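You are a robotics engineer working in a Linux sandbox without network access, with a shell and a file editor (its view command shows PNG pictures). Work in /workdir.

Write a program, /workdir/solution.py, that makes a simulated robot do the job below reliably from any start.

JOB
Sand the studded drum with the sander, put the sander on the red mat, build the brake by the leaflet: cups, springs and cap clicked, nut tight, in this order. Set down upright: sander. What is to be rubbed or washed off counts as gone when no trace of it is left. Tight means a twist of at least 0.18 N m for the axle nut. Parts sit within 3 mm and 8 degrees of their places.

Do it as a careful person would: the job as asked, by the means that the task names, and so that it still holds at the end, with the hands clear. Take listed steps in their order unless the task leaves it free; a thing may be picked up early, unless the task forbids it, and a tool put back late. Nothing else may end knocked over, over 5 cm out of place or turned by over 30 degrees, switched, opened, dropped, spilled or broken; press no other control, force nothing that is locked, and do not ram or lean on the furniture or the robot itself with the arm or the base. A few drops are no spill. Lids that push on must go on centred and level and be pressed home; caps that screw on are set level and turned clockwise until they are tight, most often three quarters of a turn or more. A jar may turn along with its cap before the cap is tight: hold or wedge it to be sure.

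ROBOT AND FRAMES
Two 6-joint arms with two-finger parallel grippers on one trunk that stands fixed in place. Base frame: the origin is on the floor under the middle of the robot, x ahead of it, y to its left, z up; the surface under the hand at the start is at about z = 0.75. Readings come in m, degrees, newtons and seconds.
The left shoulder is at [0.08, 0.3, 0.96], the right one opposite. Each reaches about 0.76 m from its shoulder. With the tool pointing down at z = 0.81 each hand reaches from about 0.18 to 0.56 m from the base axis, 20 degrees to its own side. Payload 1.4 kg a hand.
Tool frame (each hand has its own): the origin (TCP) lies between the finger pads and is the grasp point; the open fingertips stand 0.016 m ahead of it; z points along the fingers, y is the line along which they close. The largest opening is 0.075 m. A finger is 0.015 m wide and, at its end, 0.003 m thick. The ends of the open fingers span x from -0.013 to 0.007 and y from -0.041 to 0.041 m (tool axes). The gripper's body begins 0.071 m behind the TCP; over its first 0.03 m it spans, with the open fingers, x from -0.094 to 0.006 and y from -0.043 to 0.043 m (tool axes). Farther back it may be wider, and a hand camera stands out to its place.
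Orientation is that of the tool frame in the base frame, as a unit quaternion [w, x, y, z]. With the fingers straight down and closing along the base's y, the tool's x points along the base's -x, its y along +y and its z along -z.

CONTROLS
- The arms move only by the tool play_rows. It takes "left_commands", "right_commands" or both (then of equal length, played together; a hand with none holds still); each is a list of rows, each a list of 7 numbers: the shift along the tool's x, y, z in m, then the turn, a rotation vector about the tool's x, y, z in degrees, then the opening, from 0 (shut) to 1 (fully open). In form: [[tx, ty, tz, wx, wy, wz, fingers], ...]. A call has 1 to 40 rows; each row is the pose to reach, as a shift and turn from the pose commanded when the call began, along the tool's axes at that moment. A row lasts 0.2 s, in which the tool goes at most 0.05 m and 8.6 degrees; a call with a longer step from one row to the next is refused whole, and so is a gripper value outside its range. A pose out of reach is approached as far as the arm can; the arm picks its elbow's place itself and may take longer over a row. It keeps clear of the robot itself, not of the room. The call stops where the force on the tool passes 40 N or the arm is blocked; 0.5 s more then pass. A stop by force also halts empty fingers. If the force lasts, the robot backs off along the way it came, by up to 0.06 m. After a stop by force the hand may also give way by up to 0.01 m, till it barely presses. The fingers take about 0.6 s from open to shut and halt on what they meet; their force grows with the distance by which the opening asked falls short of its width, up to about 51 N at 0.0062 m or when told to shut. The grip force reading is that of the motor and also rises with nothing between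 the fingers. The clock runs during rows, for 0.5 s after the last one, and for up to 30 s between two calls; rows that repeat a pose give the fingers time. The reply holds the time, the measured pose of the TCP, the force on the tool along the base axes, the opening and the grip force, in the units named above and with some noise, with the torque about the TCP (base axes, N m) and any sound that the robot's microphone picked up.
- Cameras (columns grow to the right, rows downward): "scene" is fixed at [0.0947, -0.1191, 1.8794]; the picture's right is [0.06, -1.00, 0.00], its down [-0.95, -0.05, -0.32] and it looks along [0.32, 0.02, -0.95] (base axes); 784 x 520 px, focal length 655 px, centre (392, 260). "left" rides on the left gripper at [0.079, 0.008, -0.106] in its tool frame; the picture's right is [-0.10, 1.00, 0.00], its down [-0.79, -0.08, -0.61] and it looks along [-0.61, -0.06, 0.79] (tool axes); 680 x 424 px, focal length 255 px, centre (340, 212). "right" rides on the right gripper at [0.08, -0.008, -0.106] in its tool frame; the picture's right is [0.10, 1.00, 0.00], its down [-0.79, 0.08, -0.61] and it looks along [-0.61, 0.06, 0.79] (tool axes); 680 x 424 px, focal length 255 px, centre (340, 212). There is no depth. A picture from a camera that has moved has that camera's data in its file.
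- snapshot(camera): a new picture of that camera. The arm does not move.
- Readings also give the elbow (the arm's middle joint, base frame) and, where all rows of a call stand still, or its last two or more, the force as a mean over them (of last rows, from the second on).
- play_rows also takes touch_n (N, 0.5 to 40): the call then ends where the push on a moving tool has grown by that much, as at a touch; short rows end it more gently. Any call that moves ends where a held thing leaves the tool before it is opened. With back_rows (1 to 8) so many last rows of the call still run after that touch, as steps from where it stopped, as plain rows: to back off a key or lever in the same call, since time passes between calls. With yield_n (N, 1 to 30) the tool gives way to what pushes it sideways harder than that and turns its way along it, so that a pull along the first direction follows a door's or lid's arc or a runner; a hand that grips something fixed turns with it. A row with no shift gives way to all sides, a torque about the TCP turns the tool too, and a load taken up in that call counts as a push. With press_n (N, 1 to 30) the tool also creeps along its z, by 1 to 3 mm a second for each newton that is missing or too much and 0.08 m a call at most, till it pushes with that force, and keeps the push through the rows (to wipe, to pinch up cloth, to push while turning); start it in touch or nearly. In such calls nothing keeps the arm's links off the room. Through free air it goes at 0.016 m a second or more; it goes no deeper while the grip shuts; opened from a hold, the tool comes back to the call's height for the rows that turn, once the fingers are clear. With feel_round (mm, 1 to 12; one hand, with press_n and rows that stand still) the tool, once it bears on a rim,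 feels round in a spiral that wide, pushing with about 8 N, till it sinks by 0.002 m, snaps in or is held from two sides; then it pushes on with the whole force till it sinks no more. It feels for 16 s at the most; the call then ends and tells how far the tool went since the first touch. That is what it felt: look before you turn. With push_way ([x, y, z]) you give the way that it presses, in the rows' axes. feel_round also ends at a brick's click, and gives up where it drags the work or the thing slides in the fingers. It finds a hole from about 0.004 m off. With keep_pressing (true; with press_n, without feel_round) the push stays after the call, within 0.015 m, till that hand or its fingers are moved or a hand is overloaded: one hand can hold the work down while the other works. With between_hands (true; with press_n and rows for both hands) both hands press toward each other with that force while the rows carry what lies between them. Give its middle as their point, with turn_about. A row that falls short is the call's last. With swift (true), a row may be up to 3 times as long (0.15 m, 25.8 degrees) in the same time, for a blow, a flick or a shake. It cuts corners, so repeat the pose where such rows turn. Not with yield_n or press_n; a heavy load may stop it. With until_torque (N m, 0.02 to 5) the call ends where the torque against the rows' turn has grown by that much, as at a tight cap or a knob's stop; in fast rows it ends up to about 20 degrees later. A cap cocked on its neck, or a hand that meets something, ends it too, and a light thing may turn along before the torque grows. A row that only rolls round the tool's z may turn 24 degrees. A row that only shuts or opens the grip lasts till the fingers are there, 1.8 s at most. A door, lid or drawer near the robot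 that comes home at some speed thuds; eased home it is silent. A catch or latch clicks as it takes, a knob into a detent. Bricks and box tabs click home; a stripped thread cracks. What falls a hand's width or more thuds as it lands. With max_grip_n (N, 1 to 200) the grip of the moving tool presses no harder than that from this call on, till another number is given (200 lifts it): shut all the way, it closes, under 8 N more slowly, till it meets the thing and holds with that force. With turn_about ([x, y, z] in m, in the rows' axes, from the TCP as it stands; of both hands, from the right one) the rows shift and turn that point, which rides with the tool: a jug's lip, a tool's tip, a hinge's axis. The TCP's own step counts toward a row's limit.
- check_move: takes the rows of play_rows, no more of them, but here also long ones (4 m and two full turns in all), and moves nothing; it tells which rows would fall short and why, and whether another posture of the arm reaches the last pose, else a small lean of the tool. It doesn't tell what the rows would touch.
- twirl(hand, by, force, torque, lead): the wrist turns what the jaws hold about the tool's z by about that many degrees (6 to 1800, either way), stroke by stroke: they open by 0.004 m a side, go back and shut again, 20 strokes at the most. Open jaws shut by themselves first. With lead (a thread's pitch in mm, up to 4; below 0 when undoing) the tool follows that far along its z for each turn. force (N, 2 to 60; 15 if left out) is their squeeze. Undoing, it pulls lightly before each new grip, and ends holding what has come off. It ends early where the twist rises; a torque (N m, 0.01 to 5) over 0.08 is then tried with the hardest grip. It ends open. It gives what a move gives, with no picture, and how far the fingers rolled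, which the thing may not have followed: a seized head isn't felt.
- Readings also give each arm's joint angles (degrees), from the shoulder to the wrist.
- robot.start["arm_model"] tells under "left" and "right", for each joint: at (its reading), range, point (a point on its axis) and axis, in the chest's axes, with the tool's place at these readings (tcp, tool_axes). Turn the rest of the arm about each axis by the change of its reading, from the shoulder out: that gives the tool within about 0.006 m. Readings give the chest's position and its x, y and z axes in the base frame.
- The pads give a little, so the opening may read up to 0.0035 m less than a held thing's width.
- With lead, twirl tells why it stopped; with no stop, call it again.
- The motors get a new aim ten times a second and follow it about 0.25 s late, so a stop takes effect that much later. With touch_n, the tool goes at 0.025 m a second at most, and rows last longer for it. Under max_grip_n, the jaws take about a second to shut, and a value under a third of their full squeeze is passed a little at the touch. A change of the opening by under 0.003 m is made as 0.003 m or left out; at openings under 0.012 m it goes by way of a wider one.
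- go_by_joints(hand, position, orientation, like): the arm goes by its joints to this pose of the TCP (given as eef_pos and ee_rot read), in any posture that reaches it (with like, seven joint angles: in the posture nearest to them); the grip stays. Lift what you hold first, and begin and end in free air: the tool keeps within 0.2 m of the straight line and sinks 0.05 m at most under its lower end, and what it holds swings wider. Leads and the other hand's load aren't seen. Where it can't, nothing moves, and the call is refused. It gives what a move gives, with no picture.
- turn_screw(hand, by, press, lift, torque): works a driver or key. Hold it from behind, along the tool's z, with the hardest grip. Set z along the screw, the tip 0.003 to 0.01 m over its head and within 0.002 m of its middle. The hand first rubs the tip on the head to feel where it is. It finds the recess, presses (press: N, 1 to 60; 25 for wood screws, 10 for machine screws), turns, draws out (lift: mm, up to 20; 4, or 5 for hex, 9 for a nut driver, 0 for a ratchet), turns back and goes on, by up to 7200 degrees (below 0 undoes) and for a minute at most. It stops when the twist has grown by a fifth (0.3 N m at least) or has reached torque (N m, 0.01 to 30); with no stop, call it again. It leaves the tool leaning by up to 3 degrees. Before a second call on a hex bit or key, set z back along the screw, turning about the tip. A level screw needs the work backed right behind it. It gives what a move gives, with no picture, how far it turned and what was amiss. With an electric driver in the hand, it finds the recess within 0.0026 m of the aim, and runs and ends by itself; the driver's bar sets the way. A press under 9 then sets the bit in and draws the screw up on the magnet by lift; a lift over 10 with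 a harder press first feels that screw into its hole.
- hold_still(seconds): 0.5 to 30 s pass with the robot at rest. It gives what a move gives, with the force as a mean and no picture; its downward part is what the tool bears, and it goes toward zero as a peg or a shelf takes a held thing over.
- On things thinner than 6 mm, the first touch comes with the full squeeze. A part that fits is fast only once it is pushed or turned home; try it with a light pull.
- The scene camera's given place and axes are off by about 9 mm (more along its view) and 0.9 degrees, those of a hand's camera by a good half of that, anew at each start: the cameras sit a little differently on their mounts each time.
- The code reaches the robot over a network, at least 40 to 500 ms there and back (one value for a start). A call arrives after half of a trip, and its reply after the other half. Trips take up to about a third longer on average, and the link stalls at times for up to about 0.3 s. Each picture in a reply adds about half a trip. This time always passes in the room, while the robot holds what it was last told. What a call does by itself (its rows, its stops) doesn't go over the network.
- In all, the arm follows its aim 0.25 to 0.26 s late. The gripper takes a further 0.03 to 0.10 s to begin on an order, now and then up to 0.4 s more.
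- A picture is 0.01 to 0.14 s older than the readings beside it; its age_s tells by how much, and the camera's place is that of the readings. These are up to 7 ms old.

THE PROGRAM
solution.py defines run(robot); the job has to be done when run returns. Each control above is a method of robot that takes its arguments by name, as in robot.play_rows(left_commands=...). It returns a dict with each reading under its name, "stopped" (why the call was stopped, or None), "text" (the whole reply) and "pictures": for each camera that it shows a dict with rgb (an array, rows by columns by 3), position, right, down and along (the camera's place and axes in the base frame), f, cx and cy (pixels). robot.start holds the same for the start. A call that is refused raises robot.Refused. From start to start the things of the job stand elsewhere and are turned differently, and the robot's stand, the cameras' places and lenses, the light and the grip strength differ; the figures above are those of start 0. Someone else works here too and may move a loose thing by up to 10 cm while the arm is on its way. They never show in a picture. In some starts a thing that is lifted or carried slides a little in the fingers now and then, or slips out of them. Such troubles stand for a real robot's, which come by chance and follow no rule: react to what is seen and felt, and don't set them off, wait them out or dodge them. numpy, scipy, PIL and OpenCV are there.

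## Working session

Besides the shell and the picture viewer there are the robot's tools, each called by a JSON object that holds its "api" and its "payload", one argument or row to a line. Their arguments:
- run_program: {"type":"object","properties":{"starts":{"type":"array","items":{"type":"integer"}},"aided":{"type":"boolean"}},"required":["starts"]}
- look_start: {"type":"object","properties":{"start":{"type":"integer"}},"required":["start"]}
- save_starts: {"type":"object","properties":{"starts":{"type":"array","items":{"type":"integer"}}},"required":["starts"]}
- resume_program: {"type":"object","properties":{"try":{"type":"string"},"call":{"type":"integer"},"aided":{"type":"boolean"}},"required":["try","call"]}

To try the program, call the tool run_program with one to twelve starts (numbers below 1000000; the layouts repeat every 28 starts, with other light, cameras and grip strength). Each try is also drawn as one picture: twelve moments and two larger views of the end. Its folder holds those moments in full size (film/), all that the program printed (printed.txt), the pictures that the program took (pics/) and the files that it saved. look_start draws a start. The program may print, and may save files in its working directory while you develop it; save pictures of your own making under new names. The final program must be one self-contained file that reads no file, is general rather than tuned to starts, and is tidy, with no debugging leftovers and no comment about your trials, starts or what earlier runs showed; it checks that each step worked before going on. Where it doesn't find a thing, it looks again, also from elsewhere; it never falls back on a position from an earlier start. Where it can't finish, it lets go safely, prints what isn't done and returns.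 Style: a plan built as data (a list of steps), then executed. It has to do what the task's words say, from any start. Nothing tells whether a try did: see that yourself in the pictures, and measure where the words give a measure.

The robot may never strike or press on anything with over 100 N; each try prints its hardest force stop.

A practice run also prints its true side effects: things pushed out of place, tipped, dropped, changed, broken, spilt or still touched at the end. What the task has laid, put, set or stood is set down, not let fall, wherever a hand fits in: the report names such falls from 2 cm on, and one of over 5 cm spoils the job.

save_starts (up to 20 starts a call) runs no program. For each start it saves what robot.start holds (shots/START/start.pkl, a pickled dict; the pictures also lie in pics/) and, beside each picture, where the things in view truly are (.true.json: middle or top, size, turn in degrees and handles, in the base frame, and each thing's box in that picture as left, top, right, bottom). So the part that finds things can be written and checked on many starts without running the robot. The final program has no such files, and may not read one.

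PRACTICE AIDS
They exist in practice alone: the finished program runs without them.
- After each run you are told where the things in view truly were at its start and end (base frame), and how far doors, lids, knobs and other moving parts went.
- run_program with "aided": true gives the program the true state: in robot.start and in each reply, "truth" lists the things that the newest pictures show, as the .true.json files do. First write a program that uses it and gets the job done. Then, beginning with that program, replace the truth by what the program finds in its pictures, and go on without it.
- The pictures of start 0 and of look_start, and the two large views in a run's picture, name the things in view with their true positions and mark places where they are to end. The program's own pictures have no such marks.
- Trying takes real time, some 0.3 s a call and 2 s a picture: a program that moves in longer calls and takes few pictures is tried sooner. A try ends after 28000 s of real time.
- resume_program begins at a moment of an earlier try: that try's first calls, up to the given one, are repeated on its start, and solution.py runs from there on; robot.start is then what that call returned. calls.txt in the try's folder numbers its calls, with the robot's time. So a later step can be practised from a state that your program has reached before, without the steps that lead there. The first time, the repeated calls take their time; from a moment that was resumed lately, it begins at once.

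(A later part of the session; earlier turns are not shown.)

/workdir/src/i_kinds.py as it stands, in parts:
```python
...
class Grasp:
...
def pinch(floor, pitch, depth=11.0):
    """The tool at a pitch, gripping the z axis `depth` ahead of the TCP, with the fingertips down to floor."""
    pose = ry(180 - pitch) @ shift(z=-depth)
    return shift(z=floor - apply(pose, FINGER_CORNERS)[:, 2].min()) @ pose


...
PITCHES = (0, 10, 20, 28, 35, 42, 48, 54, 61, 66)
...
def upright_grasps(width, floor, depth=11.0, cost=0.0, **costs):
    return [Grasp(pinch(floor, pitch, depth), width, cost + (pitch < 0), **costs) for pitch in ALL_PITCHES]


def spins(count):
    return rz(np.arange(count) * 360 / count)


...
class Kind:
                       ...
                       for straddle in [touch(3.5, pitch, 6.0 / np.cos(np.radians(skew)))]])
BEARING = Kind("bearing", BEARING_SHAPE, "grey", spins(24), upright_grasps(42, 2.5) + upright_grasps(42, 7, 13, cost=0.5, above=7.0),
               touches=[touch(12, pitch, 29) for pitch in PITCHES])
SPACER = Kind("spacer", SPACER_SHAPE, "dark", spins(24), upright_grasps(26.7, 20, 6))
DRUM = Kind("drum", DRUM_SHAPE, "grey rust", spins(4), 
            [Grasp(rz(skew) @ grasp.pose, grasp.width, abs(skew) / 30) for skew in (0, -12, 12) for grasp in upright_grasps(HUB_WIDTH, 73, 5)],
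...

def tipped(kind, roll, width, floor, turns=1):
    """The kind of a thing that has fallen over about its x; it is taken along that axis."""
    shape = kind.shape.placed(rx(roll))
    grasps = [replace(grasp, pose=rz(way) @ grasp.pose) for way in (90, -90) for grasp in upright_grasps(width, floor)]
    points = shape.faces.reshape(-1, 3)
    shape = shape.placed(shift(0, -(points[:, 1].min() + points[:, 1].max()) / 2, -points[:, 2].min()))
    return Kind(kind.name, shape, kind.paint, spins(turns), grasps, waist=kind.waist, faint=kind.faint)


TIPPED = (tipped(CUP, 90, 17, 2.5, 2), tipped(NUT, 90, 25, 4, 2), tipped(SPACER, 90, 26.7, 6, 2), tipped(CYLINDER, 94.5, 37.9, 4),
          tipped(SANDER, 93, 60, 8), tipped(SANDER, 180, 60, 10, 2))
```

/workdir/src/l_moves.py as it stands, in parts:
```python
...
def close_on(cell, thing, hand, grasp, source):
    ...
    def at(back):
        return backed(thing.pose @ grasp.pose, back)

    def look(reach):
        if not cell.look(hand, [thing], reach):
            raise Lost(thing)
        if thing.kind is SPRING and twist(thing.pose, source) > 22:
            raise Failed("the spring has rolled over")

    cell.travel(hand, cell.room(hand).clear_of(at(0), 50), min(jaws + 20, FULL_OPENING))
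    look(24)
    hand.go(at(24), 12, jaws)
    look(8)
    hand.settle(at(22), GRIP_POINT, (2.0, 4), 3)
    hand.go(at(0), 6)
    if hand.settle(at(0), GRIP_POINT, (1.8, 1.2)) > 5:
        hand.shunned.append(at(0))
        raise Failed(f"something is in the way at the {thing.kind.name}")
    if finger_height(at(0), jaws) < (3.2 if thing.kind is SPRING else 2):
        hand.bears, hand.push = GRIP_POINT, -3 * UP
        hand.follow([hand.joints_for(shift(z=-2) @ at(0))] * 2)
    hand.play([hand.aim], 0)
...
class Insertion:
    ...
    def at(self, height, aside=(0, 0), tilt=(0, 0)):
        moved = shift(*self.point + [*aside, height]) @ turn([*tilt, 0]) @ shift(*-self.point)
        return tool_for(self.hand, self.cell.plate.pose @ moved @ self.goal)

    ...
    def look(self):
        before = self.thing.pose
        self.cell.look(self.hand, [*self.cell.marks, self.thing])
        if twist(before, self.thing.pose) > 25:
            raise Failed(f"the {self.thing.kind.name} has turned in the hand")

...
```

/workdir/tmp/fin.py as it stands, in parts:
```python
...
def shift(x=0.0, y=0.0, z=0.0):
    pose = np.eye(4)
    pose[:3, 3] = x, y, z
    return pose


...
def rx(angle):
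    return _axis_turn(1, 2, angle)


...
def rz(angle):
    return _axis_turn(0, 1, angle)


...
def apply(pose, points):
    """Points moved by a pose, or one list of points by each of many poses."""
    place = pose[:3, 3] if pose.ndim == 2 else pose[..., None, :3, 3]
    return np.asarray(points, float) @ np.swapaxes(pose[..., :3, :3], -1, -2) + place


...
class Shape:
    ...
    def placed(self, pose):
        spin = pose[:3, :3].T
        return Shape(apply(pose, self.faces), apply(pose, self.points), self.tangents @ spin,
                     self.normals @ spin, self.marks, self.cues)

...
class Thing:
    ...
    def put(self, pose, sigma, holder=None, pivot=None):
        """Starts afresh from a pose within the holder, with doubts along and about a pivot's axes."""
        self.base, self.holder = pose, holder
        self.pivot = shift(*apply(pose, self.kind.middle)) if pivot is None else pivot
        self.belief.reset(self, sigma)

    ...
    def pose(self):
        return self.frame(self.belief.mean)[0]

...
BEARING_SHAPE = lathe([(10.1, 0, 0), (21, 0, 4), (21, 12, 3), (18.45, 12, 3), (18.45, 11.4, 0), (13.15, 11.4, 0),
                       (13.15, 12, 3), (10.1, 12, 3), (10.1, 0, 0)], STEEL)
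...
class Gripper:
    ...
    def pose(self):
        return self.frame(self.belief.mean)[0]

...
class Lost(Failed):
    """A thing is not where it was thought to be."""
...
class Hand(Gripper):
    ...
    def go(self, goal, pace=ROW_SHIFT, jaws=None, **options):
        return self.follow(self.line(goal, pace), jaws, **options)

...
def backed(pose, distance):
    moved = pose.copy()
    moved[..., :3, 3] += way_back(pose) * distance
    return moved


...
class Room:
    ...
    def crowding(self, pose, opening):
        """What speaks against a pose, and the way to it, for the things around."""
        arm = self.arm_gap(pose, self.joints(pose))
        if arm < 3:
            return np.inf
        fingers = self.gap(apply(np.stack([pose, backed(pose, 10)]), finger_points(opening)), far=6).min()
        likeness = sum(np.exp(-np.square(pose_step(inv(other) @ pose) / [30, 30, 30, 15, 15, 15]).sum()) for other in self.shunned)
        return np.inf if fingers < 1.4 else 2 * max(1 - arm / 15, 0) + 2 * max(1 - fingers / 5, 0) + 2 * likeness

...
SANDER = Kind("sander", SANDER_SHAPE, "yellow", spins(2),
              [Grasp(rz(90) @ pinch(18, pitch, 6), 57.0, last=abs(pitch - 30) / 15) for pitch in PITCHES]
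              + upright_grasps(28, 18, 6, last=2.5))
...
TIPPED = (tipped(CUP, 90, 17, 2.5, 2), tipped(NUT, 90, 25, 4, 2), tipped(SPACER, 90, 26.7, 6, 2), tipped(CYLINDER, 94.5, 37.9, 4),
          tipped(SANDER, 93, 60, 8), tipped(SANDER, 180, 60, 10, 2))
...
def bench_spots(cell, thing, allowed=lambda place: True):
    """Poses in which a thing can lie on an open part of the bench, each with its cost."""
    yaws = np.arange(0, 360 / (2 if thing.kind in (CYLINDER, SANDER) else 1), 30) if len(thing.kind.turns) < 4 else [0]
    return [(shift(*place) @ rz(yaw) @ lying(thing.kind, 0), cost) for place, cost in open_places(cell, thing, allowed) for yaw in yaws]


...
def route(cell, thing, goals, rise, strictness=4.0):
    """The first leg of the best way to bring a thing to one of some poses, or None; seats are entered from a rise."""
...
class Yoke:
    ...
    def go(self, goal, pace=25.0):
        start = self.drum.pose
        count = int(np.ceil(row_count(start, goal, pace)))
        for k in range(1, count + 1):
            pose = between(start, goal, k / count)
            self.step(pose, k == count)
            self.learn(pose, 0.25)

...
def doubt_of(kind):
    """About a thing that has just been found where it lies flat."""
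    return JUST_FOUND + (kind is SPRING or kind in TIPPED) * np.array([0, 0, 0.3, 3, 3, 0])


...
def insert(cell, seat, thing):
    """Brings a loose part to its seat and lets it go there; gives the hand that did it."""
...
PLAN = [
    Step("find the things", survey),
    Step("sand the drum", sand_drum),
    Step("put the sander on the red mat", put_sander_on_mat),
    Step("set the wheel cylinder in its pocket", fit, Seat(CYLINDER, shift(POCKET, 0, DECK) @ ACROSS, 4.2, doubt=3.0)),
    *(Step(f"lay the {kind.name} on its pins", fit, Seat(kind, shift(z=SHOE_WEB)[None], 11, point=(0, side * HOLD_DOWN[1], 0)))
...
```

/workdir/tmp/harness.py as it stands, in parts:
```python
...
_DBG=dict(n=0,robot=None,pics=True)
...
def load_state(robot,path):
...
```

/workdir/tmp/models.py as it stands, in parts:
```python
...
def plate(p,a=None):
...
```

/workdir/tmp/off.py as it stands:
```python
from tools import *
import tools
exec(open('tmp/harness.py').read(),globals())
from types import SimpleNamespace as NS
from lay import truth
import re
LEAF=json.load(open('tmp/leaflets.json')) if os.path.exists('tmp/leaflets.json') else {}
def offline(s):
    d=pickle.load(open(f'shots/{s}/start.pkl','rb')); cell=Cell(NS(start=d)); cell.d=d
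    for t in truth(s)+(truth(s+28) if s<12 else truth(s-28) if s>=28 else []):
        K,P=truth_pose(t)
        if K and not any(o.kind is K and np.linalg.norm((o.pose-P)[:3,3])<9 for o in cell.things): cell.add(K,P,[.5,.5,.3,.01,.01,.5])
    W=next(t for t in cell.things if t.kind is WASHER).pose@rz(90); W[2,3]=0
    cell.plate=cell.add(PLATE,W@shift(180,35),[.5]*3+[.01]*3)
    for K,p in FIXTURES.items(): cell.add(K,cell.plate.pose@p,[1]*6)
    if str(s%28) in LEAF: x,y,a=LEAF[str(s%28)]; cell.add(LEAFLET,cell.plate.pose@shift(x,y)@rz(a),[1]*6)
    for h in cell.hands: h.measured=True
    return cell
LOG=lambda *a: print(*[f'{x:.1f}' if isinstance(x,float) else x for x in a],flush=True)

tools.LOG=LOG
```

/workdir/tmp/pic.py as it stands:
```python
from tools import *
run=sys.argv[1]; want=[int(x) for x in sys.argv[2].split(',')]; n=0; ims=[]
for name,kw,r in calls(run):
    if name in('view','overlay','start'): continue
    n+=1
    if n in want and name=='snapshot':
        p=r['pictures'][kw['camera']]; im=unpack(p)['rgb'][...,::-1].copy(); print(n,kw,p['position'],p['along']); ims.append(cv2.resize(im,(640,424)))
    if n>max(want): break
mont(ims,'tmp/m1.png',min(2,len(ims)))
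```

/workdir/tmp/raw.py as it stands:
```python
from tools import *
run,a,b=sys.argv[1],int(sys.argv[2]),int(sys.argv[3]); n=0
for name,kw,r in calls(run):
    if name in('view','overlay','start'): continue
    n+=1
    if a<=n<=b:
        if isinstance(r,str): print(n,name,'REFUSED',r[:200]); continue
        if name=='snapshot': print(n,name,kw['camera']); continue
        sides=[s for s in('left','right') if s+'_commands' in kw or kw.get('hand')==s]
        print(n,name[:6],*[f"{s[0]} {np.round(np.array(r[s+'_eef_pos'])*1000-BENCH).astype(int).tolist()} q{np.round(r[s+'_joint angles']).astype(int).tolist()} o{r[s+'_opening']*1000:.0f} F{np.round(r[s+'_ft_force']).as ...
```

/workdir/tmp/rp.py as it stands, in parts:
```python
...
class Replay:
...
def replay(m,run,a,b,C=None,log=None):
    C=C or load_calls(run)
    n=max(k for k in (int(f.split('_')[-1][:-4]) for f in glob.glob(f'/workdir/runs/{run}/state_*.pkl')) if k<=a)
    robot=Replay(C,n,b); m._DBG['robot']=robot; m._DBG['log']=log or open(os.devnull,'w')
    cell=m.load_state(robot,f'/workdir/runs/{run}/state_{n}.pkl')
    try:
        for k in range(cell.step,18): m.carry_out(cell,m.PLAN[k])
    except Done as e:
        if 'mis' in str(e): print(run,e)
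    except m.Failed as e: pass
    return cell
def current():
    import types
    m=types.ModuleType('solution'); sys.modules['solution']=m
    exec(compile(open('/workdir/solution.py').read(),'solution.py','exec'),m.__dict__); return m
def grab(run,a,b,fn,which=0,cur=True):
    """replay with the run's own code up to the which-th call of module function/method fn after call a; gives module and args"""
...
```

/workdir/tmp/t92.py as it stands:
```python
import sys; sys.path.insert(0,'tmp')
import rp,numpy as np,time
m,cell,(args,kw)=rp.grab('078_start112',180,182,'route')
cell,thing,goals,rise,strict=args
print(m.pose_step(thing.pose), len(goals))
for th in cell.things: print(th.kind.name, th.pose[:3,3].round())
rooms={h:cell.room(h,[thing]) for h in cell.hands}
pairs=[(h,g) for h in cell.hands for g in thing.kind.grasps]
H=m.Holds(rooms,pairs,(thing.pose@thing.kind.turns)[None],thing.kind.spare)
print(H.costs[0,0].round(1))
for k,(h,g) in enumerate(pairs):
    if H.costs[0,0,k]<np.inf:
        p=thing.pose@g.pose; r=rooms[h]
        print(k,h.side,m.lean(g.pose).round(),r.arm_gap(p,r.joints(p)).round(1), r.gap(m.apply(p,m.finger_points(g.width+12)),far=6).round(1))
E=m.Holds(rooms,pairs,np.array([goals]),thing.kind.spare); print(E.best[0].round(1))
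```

```bash
cd /workdir; tmp/lg 078_114 820 1040 "" 170 | grep -vE "moved|sink|level" | head -120; python tmp/ov.py 078_start114 827,829 "cols=3,size=400"
```

```text
[823] look l drum:0.69/308 f0.50 s1.3 
[824] look r drum:0.62/314 f0.57 s2.1 
[824] sits [-0.2 -0.3 0.7] 0.2 T[445,120,91]/-49/0
[824] saved before 13 824
[824] STEP 13 press the outer bearing into the hub t 1406.3 cpu 177.0
[824] route bearing 1.9 89 r20@[268 220 0]:0.9 r20@[442 118 126]:1.0
[827] look r bearing:0.73/204 f0.68 s1.4 
[829] look r bearing:0.39/204 f0.77 s2.8 BAD
[829] look r bearing:0.39/204 f0.77 s1.3 BAD
[829] FAILED press the outer bearing into the hub the bearing is not where it should be fit:3111 insert:3056 fetch:1864 take:1777 grip:1714 close_on:1697 look:1690
[835] look l drum:0.00/0 f0.73 s0.3 
[837] look l drum:0.00/0 f0.79 s0.8 
[839] look s drum:0.76/351 f0.76 s1.2 
[839] again 0 bearing False 2.14 [267.4 220.5 5.4]
[839] route bearing 2.0 92 r20@[267 220 -1]:1.0 r20@[442 118 126]:1.0
[842] look r bearing:0.68/204 f0.67 s1.3 
[844] look r bearing:0.39/204 f0.76 s1.2 BAD
[844] look r bearing:0.39/204 f0.76 s1.1 BAD
[844] FAILED press the outer bearing into the hub the bearing is not where it should be fit:3111 insert:3056 fetch:1864 take:1777 grip:1714 close_on:1697 look:1690
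[850] look l drum:0.00/0 f0.74 s0.5 
[852] look l drum:0.00/0 f0.71 s0.8 
[854] look s drum:0.76/351 f0.76 s1.2 
[854] again 0 bearing False 2.13 [267.2 220.5 5.4]
[854] route bearing 2.0 95 r20@[267 220 -1]:1.0 r20@[442 118 126]:1.0
[857] look r bearing:0.61/204 f0.71 s1.5 
[859] look r bearing:0.46/204 f0.77 s1.2 
[869] took bearing right off [-1.4 0.5 0 0.1 -0.2 -0.2] opening 40.8 [-0.3 1 0.5]
[871] slip? bearing 0.51 0.52 [1 0 0.3 -0.4 -0.7 0 ] [1.2 0.1 0.2 -0.4 -0.8 0 ]
[871] look r bearing:0.51/213 f0.77 s0.9 
[871] route bearing 1.8 45 r0@[269 215 30]:0.8 r0@[442 118 126]:1.0
[873] look r drum:0.67/288 bearing:0.77/211 f0.81 s2.1 
[879] look r drum:0.65/224 bearing:0.75/191 f0.79 s2.3 
[884] bear 10 [-4 -5.4 4 ] [-0 -0 0.1]
[885] bear 18 [-3.2 -2.5 4.2] [-0.1 1 0.8]
[886] bear 25 [-1.1 -0.6 4.8] [0.1 0.3 0.6]
[891] look r drum:0.68/244 bearing:0.70/181 f0.77 s3.6 
[891] sits [-1.6 1.6 12.1] 1.4 T[444,122,145]/41/1
[891] sits [-1.6 1.6 12.1] 1.4 T[444,122,145]/41/1
[891] choose 0.5 left 170.0
[894] look l drum:0.66/246 bearing:0.76/186 f0.81 s2.1 
[896] look l drum:0.67/230 bearing:0.75/170 f0.78 s1.9 
[898] on [0 1.2 11.3]
[899] bear 10 [-0.8 -0.2 3.9] [-0.2 0.1 -0.1]
[900] bear 18 [-2 0.2 4.9] [0.2 0.4 -0.5]
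[901] bear 25 [2.6 -1.5 3 ] [-0.5 0.1 0.2]
[902] bear 29 [-4.4 1.8 2.9] [-0.3 -0.2 -0.8]
[903] bear 29 [0.1 -1.1 4.2] [0.1 0.2 -0.1]
[906] look l drum:0.68/261 bearing:0.78/186 f0.81 s3.7 
[906] sits [-0.9 1.5 10.9] 0.6 T[444,122,145]/41/1
[906] sits [-0.9 1.5 10.9] 0.6 T[444,122,145]/41/1
[906] FAILED press the outer bearing into the hub the bearing does not go home fit:3112 press_home:3099
[908] route bearing 1.4 205 l19@[442 120 137]:0.4 l19@[442 118 126]:1.0
[910] look l bearing:0.78/184 f0.80 s2.0 
[912] look l bearing:0.72/184 f0.81 s1.5 
[918] took bearing left off [0.7 0 0.3 -0 0.2 0 ] opening 40.8 [1.2 -0.8 0.4]
[920] look l bearing:0.77/215 f0.81 s1.2 
[920] route bearing 0.7 8 l1@[441 119 172]:0.0 l1@[442 118 126]:0.7
[922] look l drum:0.69/318 bearing:0.76/215 f0.81 s1.2 
[925] look l drum:0.67/250 bearing:0.78/214 f0.82 s0.9 
[933] look l drum:0.66/221 bearing:0.78/190 f0.81 s1.7 
[939] bear 10 [-2.1 0.1 3.4] [0 0.1 -3.2]
[940] bear 18 [0.5 -0.8 2.7] [-0 -0 -2.9]
[941] bear 25 [-0.1 -1.8 0.8] [-0.3 0.2 -3.5]
[946] look l drum:0.68/258 bearing:0.77/170 f0.81 s1.9 
[946] sits [-0.3 -0.1 6.3] 0.9 T[445,120,139]/41/1
[946] sits [-0.3 -0.1 6.3] 0.9 T[445,120,139]/41/1
[946] choose 0.0 left 170.0
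[948] look l drum:0.66/268 bearing:0.78/178 f0.81 s1.7 
[950] look l drum:0.66/238 bearing:0.76/165 f0.79 s1.3 
[953] on [-2.4 0.1 11.2]
[954] bear 10 [-0.3 -0.3 5.1] [-0.7 0.4 -1 ]
[955] bear 18 [-4.5 2.4 -0.2] [-0.7 0.4 -3.6]
[956] bear 25 [-1.9 0.7 3.3] [-0.9 0.4 -3.8]
[957] bear 29 [-0.1 -0.6 5.8] [-0.5 -0.1 -6.1]
[958] bear 29 [0.7 0.3 3.9] [-0.5 -0.2 -5.8]
[961] look l drum:0.66/305 bearing:0.75/167 f0.82 s1.5 
[961] sits [-0.6 -0.3 1.5] 2.0 T[445,120,133]/41/0
[961] sits [-0.6 -0.3 1.5] 2.0 T[445,120,133]/41/0
[961] saved before 14 961
[961] STEP 14 lay the washer on t 1642.8 cpu 194.0
[961] route washer 1.5 157 l30@[262 83 12]:1.0 l30@[442 118 138]:0.6
[963] look l washer:0.63/100 f0.77 s1.0 
[965] look l washer:0.65/100 f0.82 s1.5 
[967] took washer left off [-0.4 -0.7 1 -0.1 0.1 0.1] opening 30.3 [-0.1 -0.1 2.8]
[968] FAILED lay the washer on the washer is not where it should be fit:3111 insert:3056 fetch:1864 take:1780 go:984 follow:975 play:919 check_hold:935
[974] look l drum:0.67/171 f0.70 s1.2 
[976] look l drum:0.67/161 f0.66 s2.2 
[978] look s drum:0.72/318 f0.72 s1.1 
[978] again 0 washer False 2.31 [264.2 83.9 12.8]
[978] perched False 2.31 [264.1 83.4 13.1 -1.1 -0.2 -0 ]
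[978] route washer 1.4 139 l31@[264 84 11]:1.0 l31@[442 118 138]:0.4
[980] look l washer:0.77/100 f0.78 s0.9 
[982] look l washer:0.77/100 f0.81 s1.3 
[990] took washer left off [-0.1 1.8 1.6 -0.2 -0.2 -0.1] opening 30.3 [-1.5 1.6 8.3]
[991] FAILED lay the washer on the washer is not where it should be fit:3111 insert:3056 fetch:1864 take:1780 go:984 follow:975 play:919 check_hold:935
[997] look l drum:0.65/172 f0.77 s1.1 
[999] look l drum:0.66/146 f0.65 s2.2 
[1001] look s drum:0.72/318 f0.72 s1.0 
[1001] again 0 washer False 2.31 [260.9 84.9 12.8]
[1001] perched False 2.31 [260.6 84.5 13.2 -0.8 0.6 0.1]
[1001] route washer 1.5 152 l30@[261 85 11]:1.0 l30@[442 118 138]:0.6
[1003] look l washer:0.67/100 f0.77 s1.3 
[1005] look l washer:0.66/100 f0.82 s1.7 
[1007] took washer left off [0.2 2.3 0.5 -0.5 0.2 0 ] opening 30.6 [-1 0.8 8.3]
[1009] slip? washer 0.72 0.72 [-0 0.2 -0.5 0 -0.7 0 ] [0.4 0.2 -1 -0.1 -1.4 0 ]
[1009] look l washer:0.72/107 f0.82 s1.6 
[1009] route washer 0.2 1 l1@[260 81 44]:0.0 l1@[442 118 138]:0.2
[1011] slip? washer 0.71 0.71 [0.3 0.3 -1 0.2 -0.6 0 ] [0.9 0.4 -1.7 0.1 -0.8 0 ]
[1011] look l drum:0.66/272 washer:0.71/107 f0.81 s1.9 
[1014] slip? washer 0.70 0.70 [0.5 0.3 -1.1 0.2 -0.3 0 ] [0.8 0.3 -1.4 0.1 -0.3 0 ]
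[1014] look l drum:0.63/263 washer:0.70/107 f0.81 s2.0 
[1023] look l drum:0.68/309 washer:0.75/72 f0.80 s1.5 
[1023] sits [-0.8 0.6 1 ] 0.6 T[445,121,141]/-57/0
[1023] saved before 15 1023
[1023] STEP 15 set the nut on the spindle t 1739.1 cpu 205.7
[1023] route nut 2.2 1 l1@[198 -4 0]:1.4 l1@[442 118 150]:0.8
[1025] look l nut:0.84/88 f0.81 s0.7 
[1027] look l nut:0.82/88 f0.80 s2.5 
[1031] took nut left off [0.2 0 -0.9 0.1 -0 0.2] opening 21.1 [1.2 -2.3 0.1]
[1033] look l nut:0.81/66 f0.80 s1.8 
```

View /workdir/tmp/m1.png

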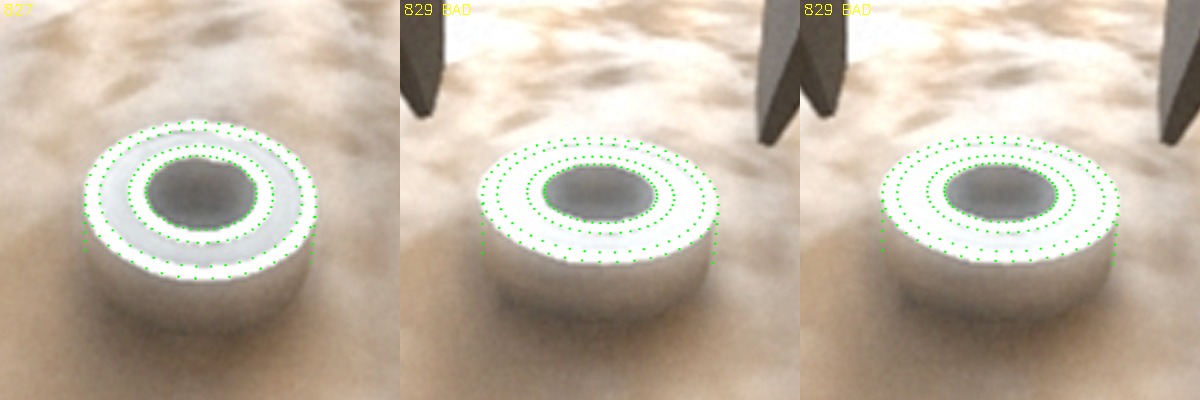

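```bash
cd /workdir; tmp/e <<'EOF'
sub('l_moves','''    def look(reach):
        if not cell.look(hand, [thing], reach):
            raise Lost(thing)''','''    def look(reach, least):
        if not cell.look(hand, [thing], reach, least=least):
            raise Lost(thing)''')
sub('l_moves','''    look(24)
    hand.go(at(24), 12, jaws)
    look(8)
''','''    look(24, max(0.42 - 0.03 * cell.setbacks, 0.3))   # glare and mirrored wood may swallow many of its edges
    hand.go(at(24), 12, jaws)
    look(8, 0.3)
''')
sub('h_room','''np.stack([pose, backed(pose, 10)])''','''np.stack([backed(pose, back) for back in range(0, 41, 10)])''')
sub('i_kinds','''BEARING = Kind("bearing", BEARING_SHAPE, "grey", spins(24), upright_grasps(42, 2.5) + upright_grasps(42, 7, 13, cost=0.5, above=7.0),
''','''BEARING = Kind("bearing", BEARING_SHAPE, "grey", spins(24),
               upright_grasps(42, 2.5) + upright_grasps(42, 7, 13, cost=0.5, above=7.0)
               + [Grasp(shift(y=wall) @ pinch(7, pitch, 14), 13.5, 4.0, np.inf) for wall in (14.2, -14.2) for pitch in PITCHES[:7]],
''')
cut('i_kinds','def tipped(kind','TIPPED = (','''def tipped(kind, roll, width, floor, turns=1, aside=0.0):
    """The kind of a thing that has fallen over about its x. It is taken along that axis, or across it where room is short."""
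    shape = kind.shape.placed(rx(roll))
    low, high = shape.faces.min((0, 1)), shape.faces.max((0, 1))
    grasps = [replace(grasp, pose=shift(y=aside) @ rz(way) @ grasp.pose) for way in (90, -90) for grasp in upright_grasps(width, floor)]
    grasps += [replace(grasp, pose=rz(way) @ grasp.pose) for way in (0, 180) for grasp in upright_grasps(high[1] - low[1], floor, cost=0.5)]
    return Kind(kind.name, shape.placed(shift(0, -(low[1] + high[1]) / 2, -low[2])), kind.paint, spins(turns), grasps,
                waist=kind.waist, faint=kind.faint, nearby=[rz(way) @ shift(y=y) for way in (0, 180) for y in (-9, 0, 9)][::turns ** 3])


''')
EOF
grep -n "TIPPED = " -A3 src/i_kinds.py; cat tmp/dry2.py | head -80
```

```text
151:TIPPED = (tipped(CUP, 90, 17, 2.5, 2), tipped(NUT, 90, 25, 4, 2), tipped(SPACER, 90, 26.7, 6, 2), tipped(CYLINDER, 94.5, 37.9, 4),
152-          tipped(SANDER, 93, 60, 8), tipped(SANDER, 180, 60, 10, 2))
"""kinematic dry run of the whole plan: python tmp/dry2.py starts [first step] [v]"""
from off import *
import traceback
V='v' in sys.argv; MSG=[]
def L(*a):
    if a and a[0]=='route': MSG.append(f"{a[2]:.0f}"+"'"*((len(a)-6)//2))
    if a and a[0] in('carry plan','spanner','choose'): MSG.append(f"{a[0][:2]}{a[1]:.1f}"+(str(a[2][:2].round())+str(a[4]) if a[0][1]=='a' else ''))
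    if V and a[0] not in('y','sink','turn','bear','slide'): LOG(*a)
tools.LOG=L; tools.TT=lambda t:''; tools.WHERE=lambda:''
def rest(h,aim):
    q=h.joints.copy()
    for _ in range(12): q=aim-h.ahead-h.bias+h.burden(q)/STIFFNESS
    h.joints=q; h.terms=h.error_terms(q,h.slack); h.aim=aim; h.reply={'stopped':None}
def play(h,aims,jaws=None,**o):
    if jaws is not None:
        h.jaws=float(np.clip(jaws,0,75)); fr=sys._getframe(1).f_locals
        h.opening=(21 if 'nut' in fr else getattr(fr['grasp'],'width',9.2)-1) if jaws==0 and ('grasp' in fr or 'nut' in fr) else h.jaws
    if sys._getframe(1).f_code.co_name=='bear_down': h.clicks+=1
    if 'until_torque' in o: h.torque=np.array([0,0,h.torque[2]+.3]); next(t for t in CELL.things if t.kind is NUT).base[2,3]=142
    rest(h,aims[-1])
Hand.play=play; Hand.read=lambda h,r,way=(): Gripper.read(h,r,way) if 'left_opening' in r else None; Hand.sync=lambda h:None; Hand.jump=lambda h,a: rest(h,a); Hand.snapshot=Watcher.snapshot=lambda h:None
Cell.look=lambda *a,**k: True
def rn(cell,hand,drum,angles):
    cell.n=getattr(cell,'n',0)+1; return angles[:8*(cell.n==1)]
tools.rusty_ones=rn
def dry(s,steps):
    global CELL
    CELL=cell=offline(s); cell.robot=NS(hold_still=lambda **k:{}); o=[]; t0=time.time()
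    for h in cell.hands: h.go(shift(z=50)@h.pose@ry(-15))
    cell.park_all()
    for k,step in enumerate(PLAN):
        if k==0: continue
        MSG.clear()
        if V: print('--',k,step.words)
        try:
            if k in steps:
                for att in range(4):
                    try: step.do(cell); break
                    except Lost as e:
                        MSG.append('tug'); [cell.back_off(h,40) for h in cell.hands if not h.parked]
                        if att==3: raise
                o.append(f"{k}:"+'/'.join(MSG[:1]+[m for m in MSG if m[0]>'9'])); continue
            if k>max(steps): break
        except Exception as e:
            o.append(f"{k}:FAIL({str(e)[:45]} {' '.join(f.name for f in traceback.extract_tb(e.__traceback__)[3:6])})")
            if V: traceback.print_exc()
        for h in cell.hands:
            if h.held: h.held.put(shift(0,2000),[1]*6); h.held=None
            h.stays=False; h.push=np.zeros(3); h.weight=0; h.joints=h.aim=h.joints_for(tool_pose([260,SIDES[h.side]*580,220],SIDES[h.side]*55,28)); h.parked=True
        if k==2 and any(t.kind is MAT for t in cell.things): cell.the(SANDER).put(cell.the(MAT).pose@shift(z=5),[1]*6)
        if step.seat and step.seat not in cell.fitted:
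            c=[t for t in cell.things if t.kind is step.seat.kind and t not in cell.fitted.values()]
            if c: th=max(c,key=lambda t:t.pose[1,3]>1500); th.put(step.seat.poses[0].copy(),[1]*6,cell.plate); cell.fitted[step.seat]=th
    if __name__=='__main__': print(s,*o,f'{time.time()-t0:.0f}s',__import__('resource').getrusage(0).ru_maxrss//1000,flush=True)
    return cell
if __name__=='__main__':
    for s in eval(sys.argv[1]): dry(s,eval(sys.argv[2]) if len(sys.argv)>2 else range(18))
```

```bash
cd /workdir; tmp/e <<'EOF'
sub('i_kinds','''    return Kind(kind.name, shape.placed(shift(0, -(low[1] + high[1]) / 2, -low[2])), kind.paint, spins(turns), grasps,
                waist=kind.waist, faint=kind.faint, nearby=[rz(way) @ shift(y=y) for way in (0, 180) for y in (-9, 0, 9)][::turns ** 3])
''','''    nearby = [rz(way) @ shift(y=y) for way in (0, 180) for y in (-9, 0, 9)] if turns == 1 else kind.nearby
    return Kind(kind.name, shape.placed(shift(0, -(low[1] + high[1]) / 2, -low[2])), kind.paint, spins(turns), grasps,
                faint=kind.faint, nearby=nearby, waist=kind.waist)
''')
sub('i_kinds','tipped(SANDER, 93, 60, 8),','tipped(SANDER, 93, 60, 8, aside=10),')
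sub('q_survey','''        doubt, middle = doubt_of(kind), apply(pose, kind.middle)
''','''        doubt, middle = doubt_of(kind), apply(pose, kind.middle)
        least -= 0.35 * (kind is thing.kind and np.hypot(*(middle - place)[:2]) < 10)   # it has stayed where it was
''')
EOF
tmp/b 17; sed -i 's/m.lean(g.pose).round()/round(m.lean(g.pose))/' tmp/t92.py
cat > tmp/t94.py <<'EOF'
import sys; sys.path.insert(0,'tmp')
import rp,numpy as np,time,pickle,io
def transfer(run,a,b,fn):
    """poses from a replay, put into a cell of the current code"""
    m0,c0,(args,kw)=rp.grab(run,a,b,fn)
    import glob
    n=max(k for k in (int(f.split('_')[-1][:-4]) for f in glob.glob(f'/workdir/runs/{run}/state_*.pkl')) if k<=a)
    m=rp.current(); robot=rp.Replay([],0,0); m._DBG['robot']=robot; m._DBG['log']=sys.stdout
    cell=m.load_state(robot,f'/workdir/runs/{run}/state_{n}.pkl')
    for h in cell.hands: h.held=None; h.parked=True
    for t,t0 in zip(cell.things,c0.things):
        if t0.kind in m0.TIPPED: t.kind=m.TIPPED[m0.TIPPED.index(t0.kind)]
        if not t0.holder and t is not cell.plate: t.put(t0.pose,m.RESTING)
    return m,cell
if __name__=='__main__':
  m,cell=transfer('078_start112',180,182,'route')
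  th=next(t for t in cell.things if t.kind in m.TIPPED)
  leaning = m.shift(z=-m.apply(m.rx(-70), th.kind.points)[:, 2].min()) @ m.rx(-70)
  spots = np.array([spot for spot, _ in m.bench_spots(cell, th)])
  t0=time.time(); print(m.route(cell,th,spots@leaning,0) is not None, time.time()-t0)
  m,cell=transfer('078_start119',447,449,'route')
  seat=m.PLAN[10].seat
  for th in [t for t in cell.things if t.kind is m.BEARING]:
    t0=time.time(); print(th.pose[:3,3], m.route(cell,th,cell.plate.pose@seat.poses,seat.entry+seat.clear) is not None, time.time()-t0)
EOF
python tmp/t94.py
```

```text
!! ATTR belief sum 391
set the wheel cylinder in its pocket: the wheel cylinder is not where it should be
[0] route wheel cylinder 3.6 8 l44@[551 200   2]:1.0 l44@[367  86   0]:0.7 l7@[367  86   0]:-0.1 l7@[337 161  12]:0.4
True 0.26544880867004395
[0] route bearing -0.1 1 r9@[321 177   0]:-0.0 r9@[543  71  70]:-0.0
[320.79 177.12  -0.21] True 0.42051267623901367
[0] route bearing 5.1 109 l29@[598 180   0]:3.9 l29@[ 335 -147    0]:-0.1 l8@[ 335 -147    0]:-0.1 l8@[543  71  70]:-0.1
[597.85 179.88  -0.22] True 0.6645877361297607
```

```bash
cd /workdir; tmp/b -1 078_start112 159 078_start124 130 078_start119 447
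```

```text
!! ATTR belief sum 391
```

{"api": "resume_program", "payload": {
  "try": "078_start124",
  "call": 130,
  "aided": true
}}

```text
start 124: the program ran to its end; ended at 438 s after 12 calls; force stops 0; side effects: none; picture: runs/079_start124/film.png
truly, at the start (base frame, m): sander middle [0.342, -0.161, 0.768], turned 21.0 degrees; studded drum middle [0.506, -0.179, 0.798], turned -5.0 degrees; red mat top [0.31, -0.27, 0.755], turned -90.0 degrees; wheel cylinder middle [0.662, 0.298, 0.763], turned -84.0 degrees; relined shoe middle [0.408, 0.42, 0.764], turned 93.0 degrees; wheel bearing middle [0.362, 0.114, 0.756], turned -60.0 degrees; relined shoe middle [0.346, 0.216, 0.764], turned -100.0 degrees; wheel bearing middle [0.462, 0.496, 0.756], turned 99.0 degrees; spacer tube middle [0.303, -0.087, 0.772], turned 164.0 degrees; axle washer middle [0.315, 0.035, 0.763], turned -90.0 degrees; hold-down cup middle [0.297, 0.428, 0.756], turned -84.0 degrees; hold-down cup middle [0.279, 0.368, 0.756], turned -89.0 degrees; return spring middle [0.495, 0.218, 0.754], turned -54.0 degrees; return spring middle [0.609, 0.118, 0.754], turned 95.0 degrees; axle nut middle [0.371, -0.07, 0.756], turned -109.0 degrees; dust cap middle [0.588, 0.382, 0.765], turned -96.0 degrees
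truly, at the end (base frame, m): sander middle [0.304, -0.272, 0.773], turned -76.0 degrees; studded drum middle [0.524, -0.179, 0.798], turned -7.0 degrees; red mat top [0.31, -0.27, 0.755], turned -90.0 degrees; wheel cylinder middle [0.662, 0.298, 0.763], turned -84.0 degrees; relined shoe middle [0.408, 0.42, 0.764], turned 93.0 degrees; wheel bearing middle [0.362, 0.114, 0.756], turned -60.0 degrees; relined shoe middle [0.346, 0.216, 0.764], turned -100.0 degrees; wheel bearing middle [0.462, 0.496, 0.756], turned 99.0 degrees; spacer tube middle [0.303, -0.087, 0.772], turned 164.0 degrees; axle washer middle [0.315, 0.035, 0.763], turned -90.0 degrees; hold-down cup middle [0.297, 0.428, 0.756], turned -84.0 degrees; hold-down cup middle [0.279, 0.368, 0.756], turned -89.0 degrees; return spring middle [0.495, 0.218, 0.754], turned -54.0 degrees; return spring middle [0.609, 0.118, 0.754], turned 95.0 degrees; axle nut middle [0.371, -0.07, 0.756], turned -109.0 degrees; dust cap middle [0.588, 0.382, 0.765], turned -96.0 degrees
```

{"api": "resume_program", "payload": {
  "try": "078_start112",
  "call": 159,
  "aided": true
}}

```text
start 112: the program ran to its end; ended at 679 s after 95 calls; force stops 0; side effects: none; picture: runs/080_start112/film.png
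truly, at the start (base frame, m): sander middle [0.367, -0.126, 0.768], turned -90.0 degrees; studded drum middle [0.523, -0.371, 0.798], turned 101.0 degrees; red mat top [0.36, -0.32, 0.755], turned -90.0 degrees; wheel cylinder middle [0.629, 0.152, 0.763], turned 180.0 degrees; relined shoe middle [0.464, 0.366, 0.764], turned 89.0 degrees; wheel bearing middle [0.477, 0.453, 0.756], turned 87.0 degrees; relined shoe middle [0.465, 0.161, 0.764], turned -76.0 degrees; wheel bearing middle [0.388, -0.208, 0.756], turned 142.0 degrees; spacer tube middle [0.457, 0.276, 0.772], turned 149.0 degrees; axle washer middle [0.365, -0.015, 0.763], turned -90.0 degrees; hold-down cup middle [0.32, 0.405, 0.756], turned -104.0 degrees; hold-down cup middle [0.343, 0.332, 0.756], turned -99.0 degrees; return spring middle [0.555, 0.267, 0.754], turned -125.0 degrees; return spring middle [0.724, 0.267, 0.754], turned -31.0 degrees; axle nut middle [0.465, -0.121, 0.756], turned -44.0 degrees; dust cap middle [0.601, 0.418, 0.765], turned -26.0 degrees
truly, at the end (base frame, m): sander middle [0.357, -0.321, 0.773], turned -91.0 degrees; studded drum middle [0.539, -0.376, 0.798], turned 102.0 degrees; wheel cylinder middle [0.601, 0.02, 0.809], turned -90.0 degrees; relined shoe middle [0.464, 0.366, 0.764], turned 89.0 degrees; wheel bearing middle [0.477, 0.453, 0.756], turned 87.0 degrees; relined shoe middle [0.465, 0.161, 0.764], turned -76.0 degrees; wheel bearing middle [0.388, -0.208, 0.756], turned 142.0 degrees; spacer tube middle [0.457, 0.276, 0.772], turned 149.0 degrees; axle washer middle [0.365, -0.015, 0.763], turned -90.0 degrees; hold-down cup middle [0.32, 0.405, 0.756], turned -104.0 degrees; hold-down cup middle [0.343, 0.332, 0.756], turned -99.0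 degrees; return spring middle [0.555, 0.267, 0.754], turned -125.0 degrees; return spring middle [0.724, 0.267, 0.754], turned -31.0 degrees; axle nut middle [0.465, -0.121, 0.756], turned -44.0 degrees; dust cap middle [0.601, 0.418, 0.765], turned -26.0 degrees; cork-lined disc middle [0.455, -0.58, 0.819], turned 0.0 degrees
set the wheel cylinder in its pocket: the wheel cylinder is not where it should be
set the wheel cylinder in its pocket: the wheel cylinder had tipped over and has been set up again
```

{"api": "resume_program", "payload": {
  "try": "078_start119",
  "call": 447,
  "aided": true
}}

```text
start 119: the program ran to its end; ended at 1008 s after 51 calls; force stops 0; side effects: none; picture: runs/081_start119/film.png
truly, at the start (base frame, m): sander middle [0.37, -0.052, 0.768], turned -5.0 degrees; studded drum middle [0.547, -0.283, 0.798], turned -92.0 degrees; red mat top [0.36, -0.27, 0.755], turned -90.0 degrees; wheel cylinder middle [0.516, 0.245, 0.763], turned 56.0 degrees; relined shoe middle [0.45, 0.443, 0.764], turned 104.0 degrees; wheel bearing middle [0.601, 0.178, 0.756], turned 94.0 degrees; relined shoe middle [0.415, 0.173, 0.764], turned 165.0 degrees; wheel bearing middle [0.323, 0.175, 0.756], turned 84.0 degrees; spacer tube middle [0.652, -0.104, 0.772], turned 76.0 degrees; axle washer middle [0.365, 0.035, 0.763], turned -90.0 degrees; hold-down cup middle [0.354, 0.423, 0.756], turned -5.0 degrees; hold-down cup middle [0.321, 0.264, 0.756], turned 78.0 degrees; return spring middle [0.585, 0.27, 0.762], turned -90.0 degrees; return spring middle [0.645, 0.27, 0.762], turned -90.0 degrees; axle nut middle [0.525, -0.121, 0.756], turned 42.0 degrees; dust cap middle [0.713, 0.447, 0.765], turned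 67.0 degrees
truly, at the end (base frame, m): sander middle [0.355, -0.27, 0.773], turned -91.0 degrees; studded drum middle [0.569, -0.294, 0.798], turned -98.0 degrees; red mat top [0.36, -0.27, 0.755], turned -90.0 degrees; wheel cylinder middle [0.601, 0.07, 0.809], turned 90.0 degrees; relined shoe middle [0.545, 0.109, 0.809], turned 90.0 degrees; wheel bearing middle [0.545, 0.07, 0.827], turned 76.0 degrees; relined shoe middle [0.545, 0.032, 0.809], turned -90.0 degrees; wheel bearing middle [0.323, 0.175, 0.756], turned 84.0 degrees; spacer tube middle [0.652, -0.104, 0.772], turned 76.0 degrees; axle washer middle [0.365, 0.035, 0.763], turned -90.0 degrees; hold-down cup middle [0.545, 0.126, 0.817], turned -127.0 degrees; hold-down cup middle [0.545, 0.014, 0.817], turned 96.0 degrees; return spring middle [0.582, 0.07, 0.812], turned -89.0 degrees; return spring middle [0.508, 0.07, 0.812], turned 90.0 degrees; axle nut middle [0.525, -0.121, 0.756], turned 42.0 degrees; dust cap middle [0.713, 0.447, 0.765], turned 67.0 degrees
```

```bash
cd /workdir; ls runs | tail -5; tmp/lg 080_112 159 300 "FAILED|again|perched|took|down|route|END" 170; tmp/lg 081_119 447 520 "FAILED|took|down|route|END|look" 170 | head -30
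```

```text
078_start123
078_start124
079_start124
080_start112
081_start119
```

```bash
cd /workdir; cat tmp/lg; grep -E "FAILED|again|perched|took|down|route|END" runs/080_start112/log.txt | cut -c1-170; grep -E "FAILED|took|down|route|END" runs/081_start119/log.txt | cut -c1-170
```

```text
#!/bin/bash
# tmp/lg run_start from to [grep] [width]
cd /workdir; awk -v a=$2 -v b=$3 '{match($0,/^\[[0-9]+\]/); n=substr($0,2,RLENGTH-2)+0} n>=a && n<=b' runs/${1%_*}_start${1#*_}/log.txt | grep -v '   T' | grep -E "${4:-.}" | sed -E 's/\.0,/,/g; s/\.0\]/]/g; s/  */ /g; s/\[ /[/g; s/\. / /g; s/, /,/g; s/wheel //g' | cut -c1-${5:-150}
[0] route wheel cylinder 3.8 43 l33@[628 153   0]:0.7 l33@[515 -23  45]:-0.0 l38@[515 -23  45]:-0.0 l38@[601  20  45]:0.9
[11] took wheel cylinder left off [-0.1 -0.2 -1.7 -0.3  0.3  0. ] opening 20.9 [-0.9 -1.6  1.9]
[13] route wheel cylinder 3.2 9 l1@[624 156  29]:0.0 l1@[515 -23  45]:-0.0 l37@[515 -23  45]:-0.0 l37@[601  20  45]:1.0
[14] FAILED set the wheel cylinder in its pocket the wheel cylinder is not where it should be fit:3116 insert:3061 fetch:1872 set_down:1820 travel:1429 move:1439 follow:9
[24] again 0 wheel cylinder True 1.60 [501.  248.1  10.6]
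[24] route wheel cylinder 2.3 9 l5@[501 248   0]:1.6 l5@[337 161  12]:0.7
[30] took wheel cylinder left off [-0.2 -1.5 -0.3  0.2 -0.1 -0.1] opening 37.2 [-0.2 -0.1  1.6]
[32] route wheel cylinder 0.7 3 l1@[499 249  32]:0.0 l1@[337 161  12]:0.7
[39] down [-1.5  1.  12.3] [-3.8  2.  12.2]
[43] FAILED set the wheel cylinder in its pocket the wheel cylinder had tipped over and has been set up again stand_up:1894
[51] again 0 wheel cylinder False 1.89 [325.8 149.9  13.2]
[51] route wheel cylinder 3.6 31 l31@[326 150   0]:0.2 l31@[517 -22  45]:0.3 l38@[517 -22  45]:-0.0 l38@[603  20  45]:0.9
[59] took wheel cylinder left off [-1.6 -0.2 -0.3  0.  -0.1 -0. ] opening 21.1 [-0.1  0.5  0.6]
[61] route wheel cylinder 3.5 16 l1@[325 153  33]:0.0 l1@[517 -22  45]:0.4 l38@[517 -22  45]:-0.0 l38@[603  20  45]:0.9
[67] down [-1.6  0.9 -1.1] [-1.5  0.8  2.9]
[71] route wheel cylinder 1.2 3 l37@[515 -21  45]:0.2 l37@[603  20  45]:1.0
[77] took wheel cylinder left off [-0.1  0.  -0.  -0.1  0.5 -0.1] opening 21.1 [0.3 0.8 2.1]
[79] route wheel cylinder 0.9 1 l1@[512 -15  73]:0.0 l1@[603  20  45]:0.9
[95] END ok
[0] STEP 10 slide the inner bearing down the spindle t 863.6 cpu 1.3
[0] route bearing 5.1 109 l29@[598 180   0]:3.9 l29@[ 335 -147    0]:-0.1 l8@[ 335 -147    0]:-0.1 l8@[543  71  70]:-0.1
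[7] took bearing left off [-0.   0.5 -2.5 -0.   0.4 -0.1] opening 12.3 [-0.2  0.5  2.7]
[9] route bearing 1.4 2 l1@[595 180  26]:0.0 l1@[426 393   0]:-0.1 l7@[426 393   0]:-0.1 l7@[543  71  70]:0.2
[14] down [-1.9  0.3 -0.1] [-2.  -0.9  7.6]
[18] route bearing 0.1 3 l7@[425 390   0]:-0.1 l7@[543  71  70]:0.3
[25] took bearing left off [-0.6 -0.4 -1.   0.1 -0.1  0. ] opening 40.6 [-0.1 -0.4  2.7]
[27] route bearing 0.3 4 l1@[426 392  34]:0.0 l1@[543  71  70]:0.3
[51] END ok
```

```bash
cd /workdir; python tmp/raw.py 080_start112 30 43; sed -n '/^\[32\]/,/^\[43\]/p' runs/080_start112/log.txt | cut -c1-160; python tmp/pic.py 080_start112 34,43
```

```text
30 play_r l [499, 245, 21] q[7, 47, 0, 87, 42, 103, 79] o37 F[0, 0, 2]  
31 play_r l [498, 246, 54] q[6, 43, 0, 85, 47, 103, 78] o37 F[0, 0, -3]  
32 snapshot left
33 play_r l [319, 145, 39] q[57, 48, 0, 106, 52, 128, -54] o37 F[-1, 0, -1]  
34 snapshot left
35 play_r l [321, 145, 29] q[56, 50, 0, 105, 51, 128, -54] o37 F[-3, 3, 7]  
36 play_r l [321, 145, 29] q[56, 51, 0, 105, 52, 129, -54] o37 F[-5, 3, 9]  
37 play_r l [322, 145, 29] q[56, 51, 0, 105, 52, 129, -54] o37 F[-5, 3, 9]  
38 play_r l [322, 144, 30] q[56, 51, 0, 105, 52, 129, -54] o37 F[-6, 2, 10]  
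39 play_r l [322, 144, 29] q[56, 51, 0, 105, 52, 129, -54] o37 F[-4, 2, 12]  
40 play_r l [322, 144, 31] q[56, 51, 0, 105, 52, 129, -54] o37 F[-2, -2, 3]  
41 play_r l [322, 145, 31] q[56, 51, 0, 105, 53, 129, -54] o49 F[-2, -1, 4]  
42 play_r l [321, 149, 67] q[56, 44, 0, 106, 57, 129, -55] o49 F[0, -1, -2]  
43 snapshot left
[32] slip? wheel cylinder 0.67 0.67 [ 0.3  0.1 -0.4  0.6  1.3 -0. ] [ 0.3  0.2 -0.4  0.7  1.7  0. ]
[32] look l wheel cylinder:0.67/141 f0.73 s1.1 
[32]    T ('wheel ', [500, 248, 42], 163.0, 87)
[32] route wheel cylinder 0.7 3 l1@[499 249  32]:0.0 l1@[337 161  12]:0.7
[33] moved l 33 1.2 5.9
[34] slip? wheel cylinder 0.72 0.72 [ 0.3  0.1 -0.5  0.8  2.  -0. ] [ 0.4  0.1 -0.6  0.9  2.3 -0. ]
[34] look l wheel cylinder:0.72/141 f0.80 s1.1 
[34]    T ('wheel ', [329, 155, 37], -30.0, 23)
[39] down [-1.5  1.  12.3] [-3.8  2.  12.2]
[43] look l wheel cylinder:0.57/162 f0.79 s4.2 
34 {'camera': 'left'} [0.32 0.12 0.92] [-0.02  0.17 -0.99]
43 {'camera': 'left'} [0.32 0.12 0.95] [-0.03  0.2  -0.98]
```

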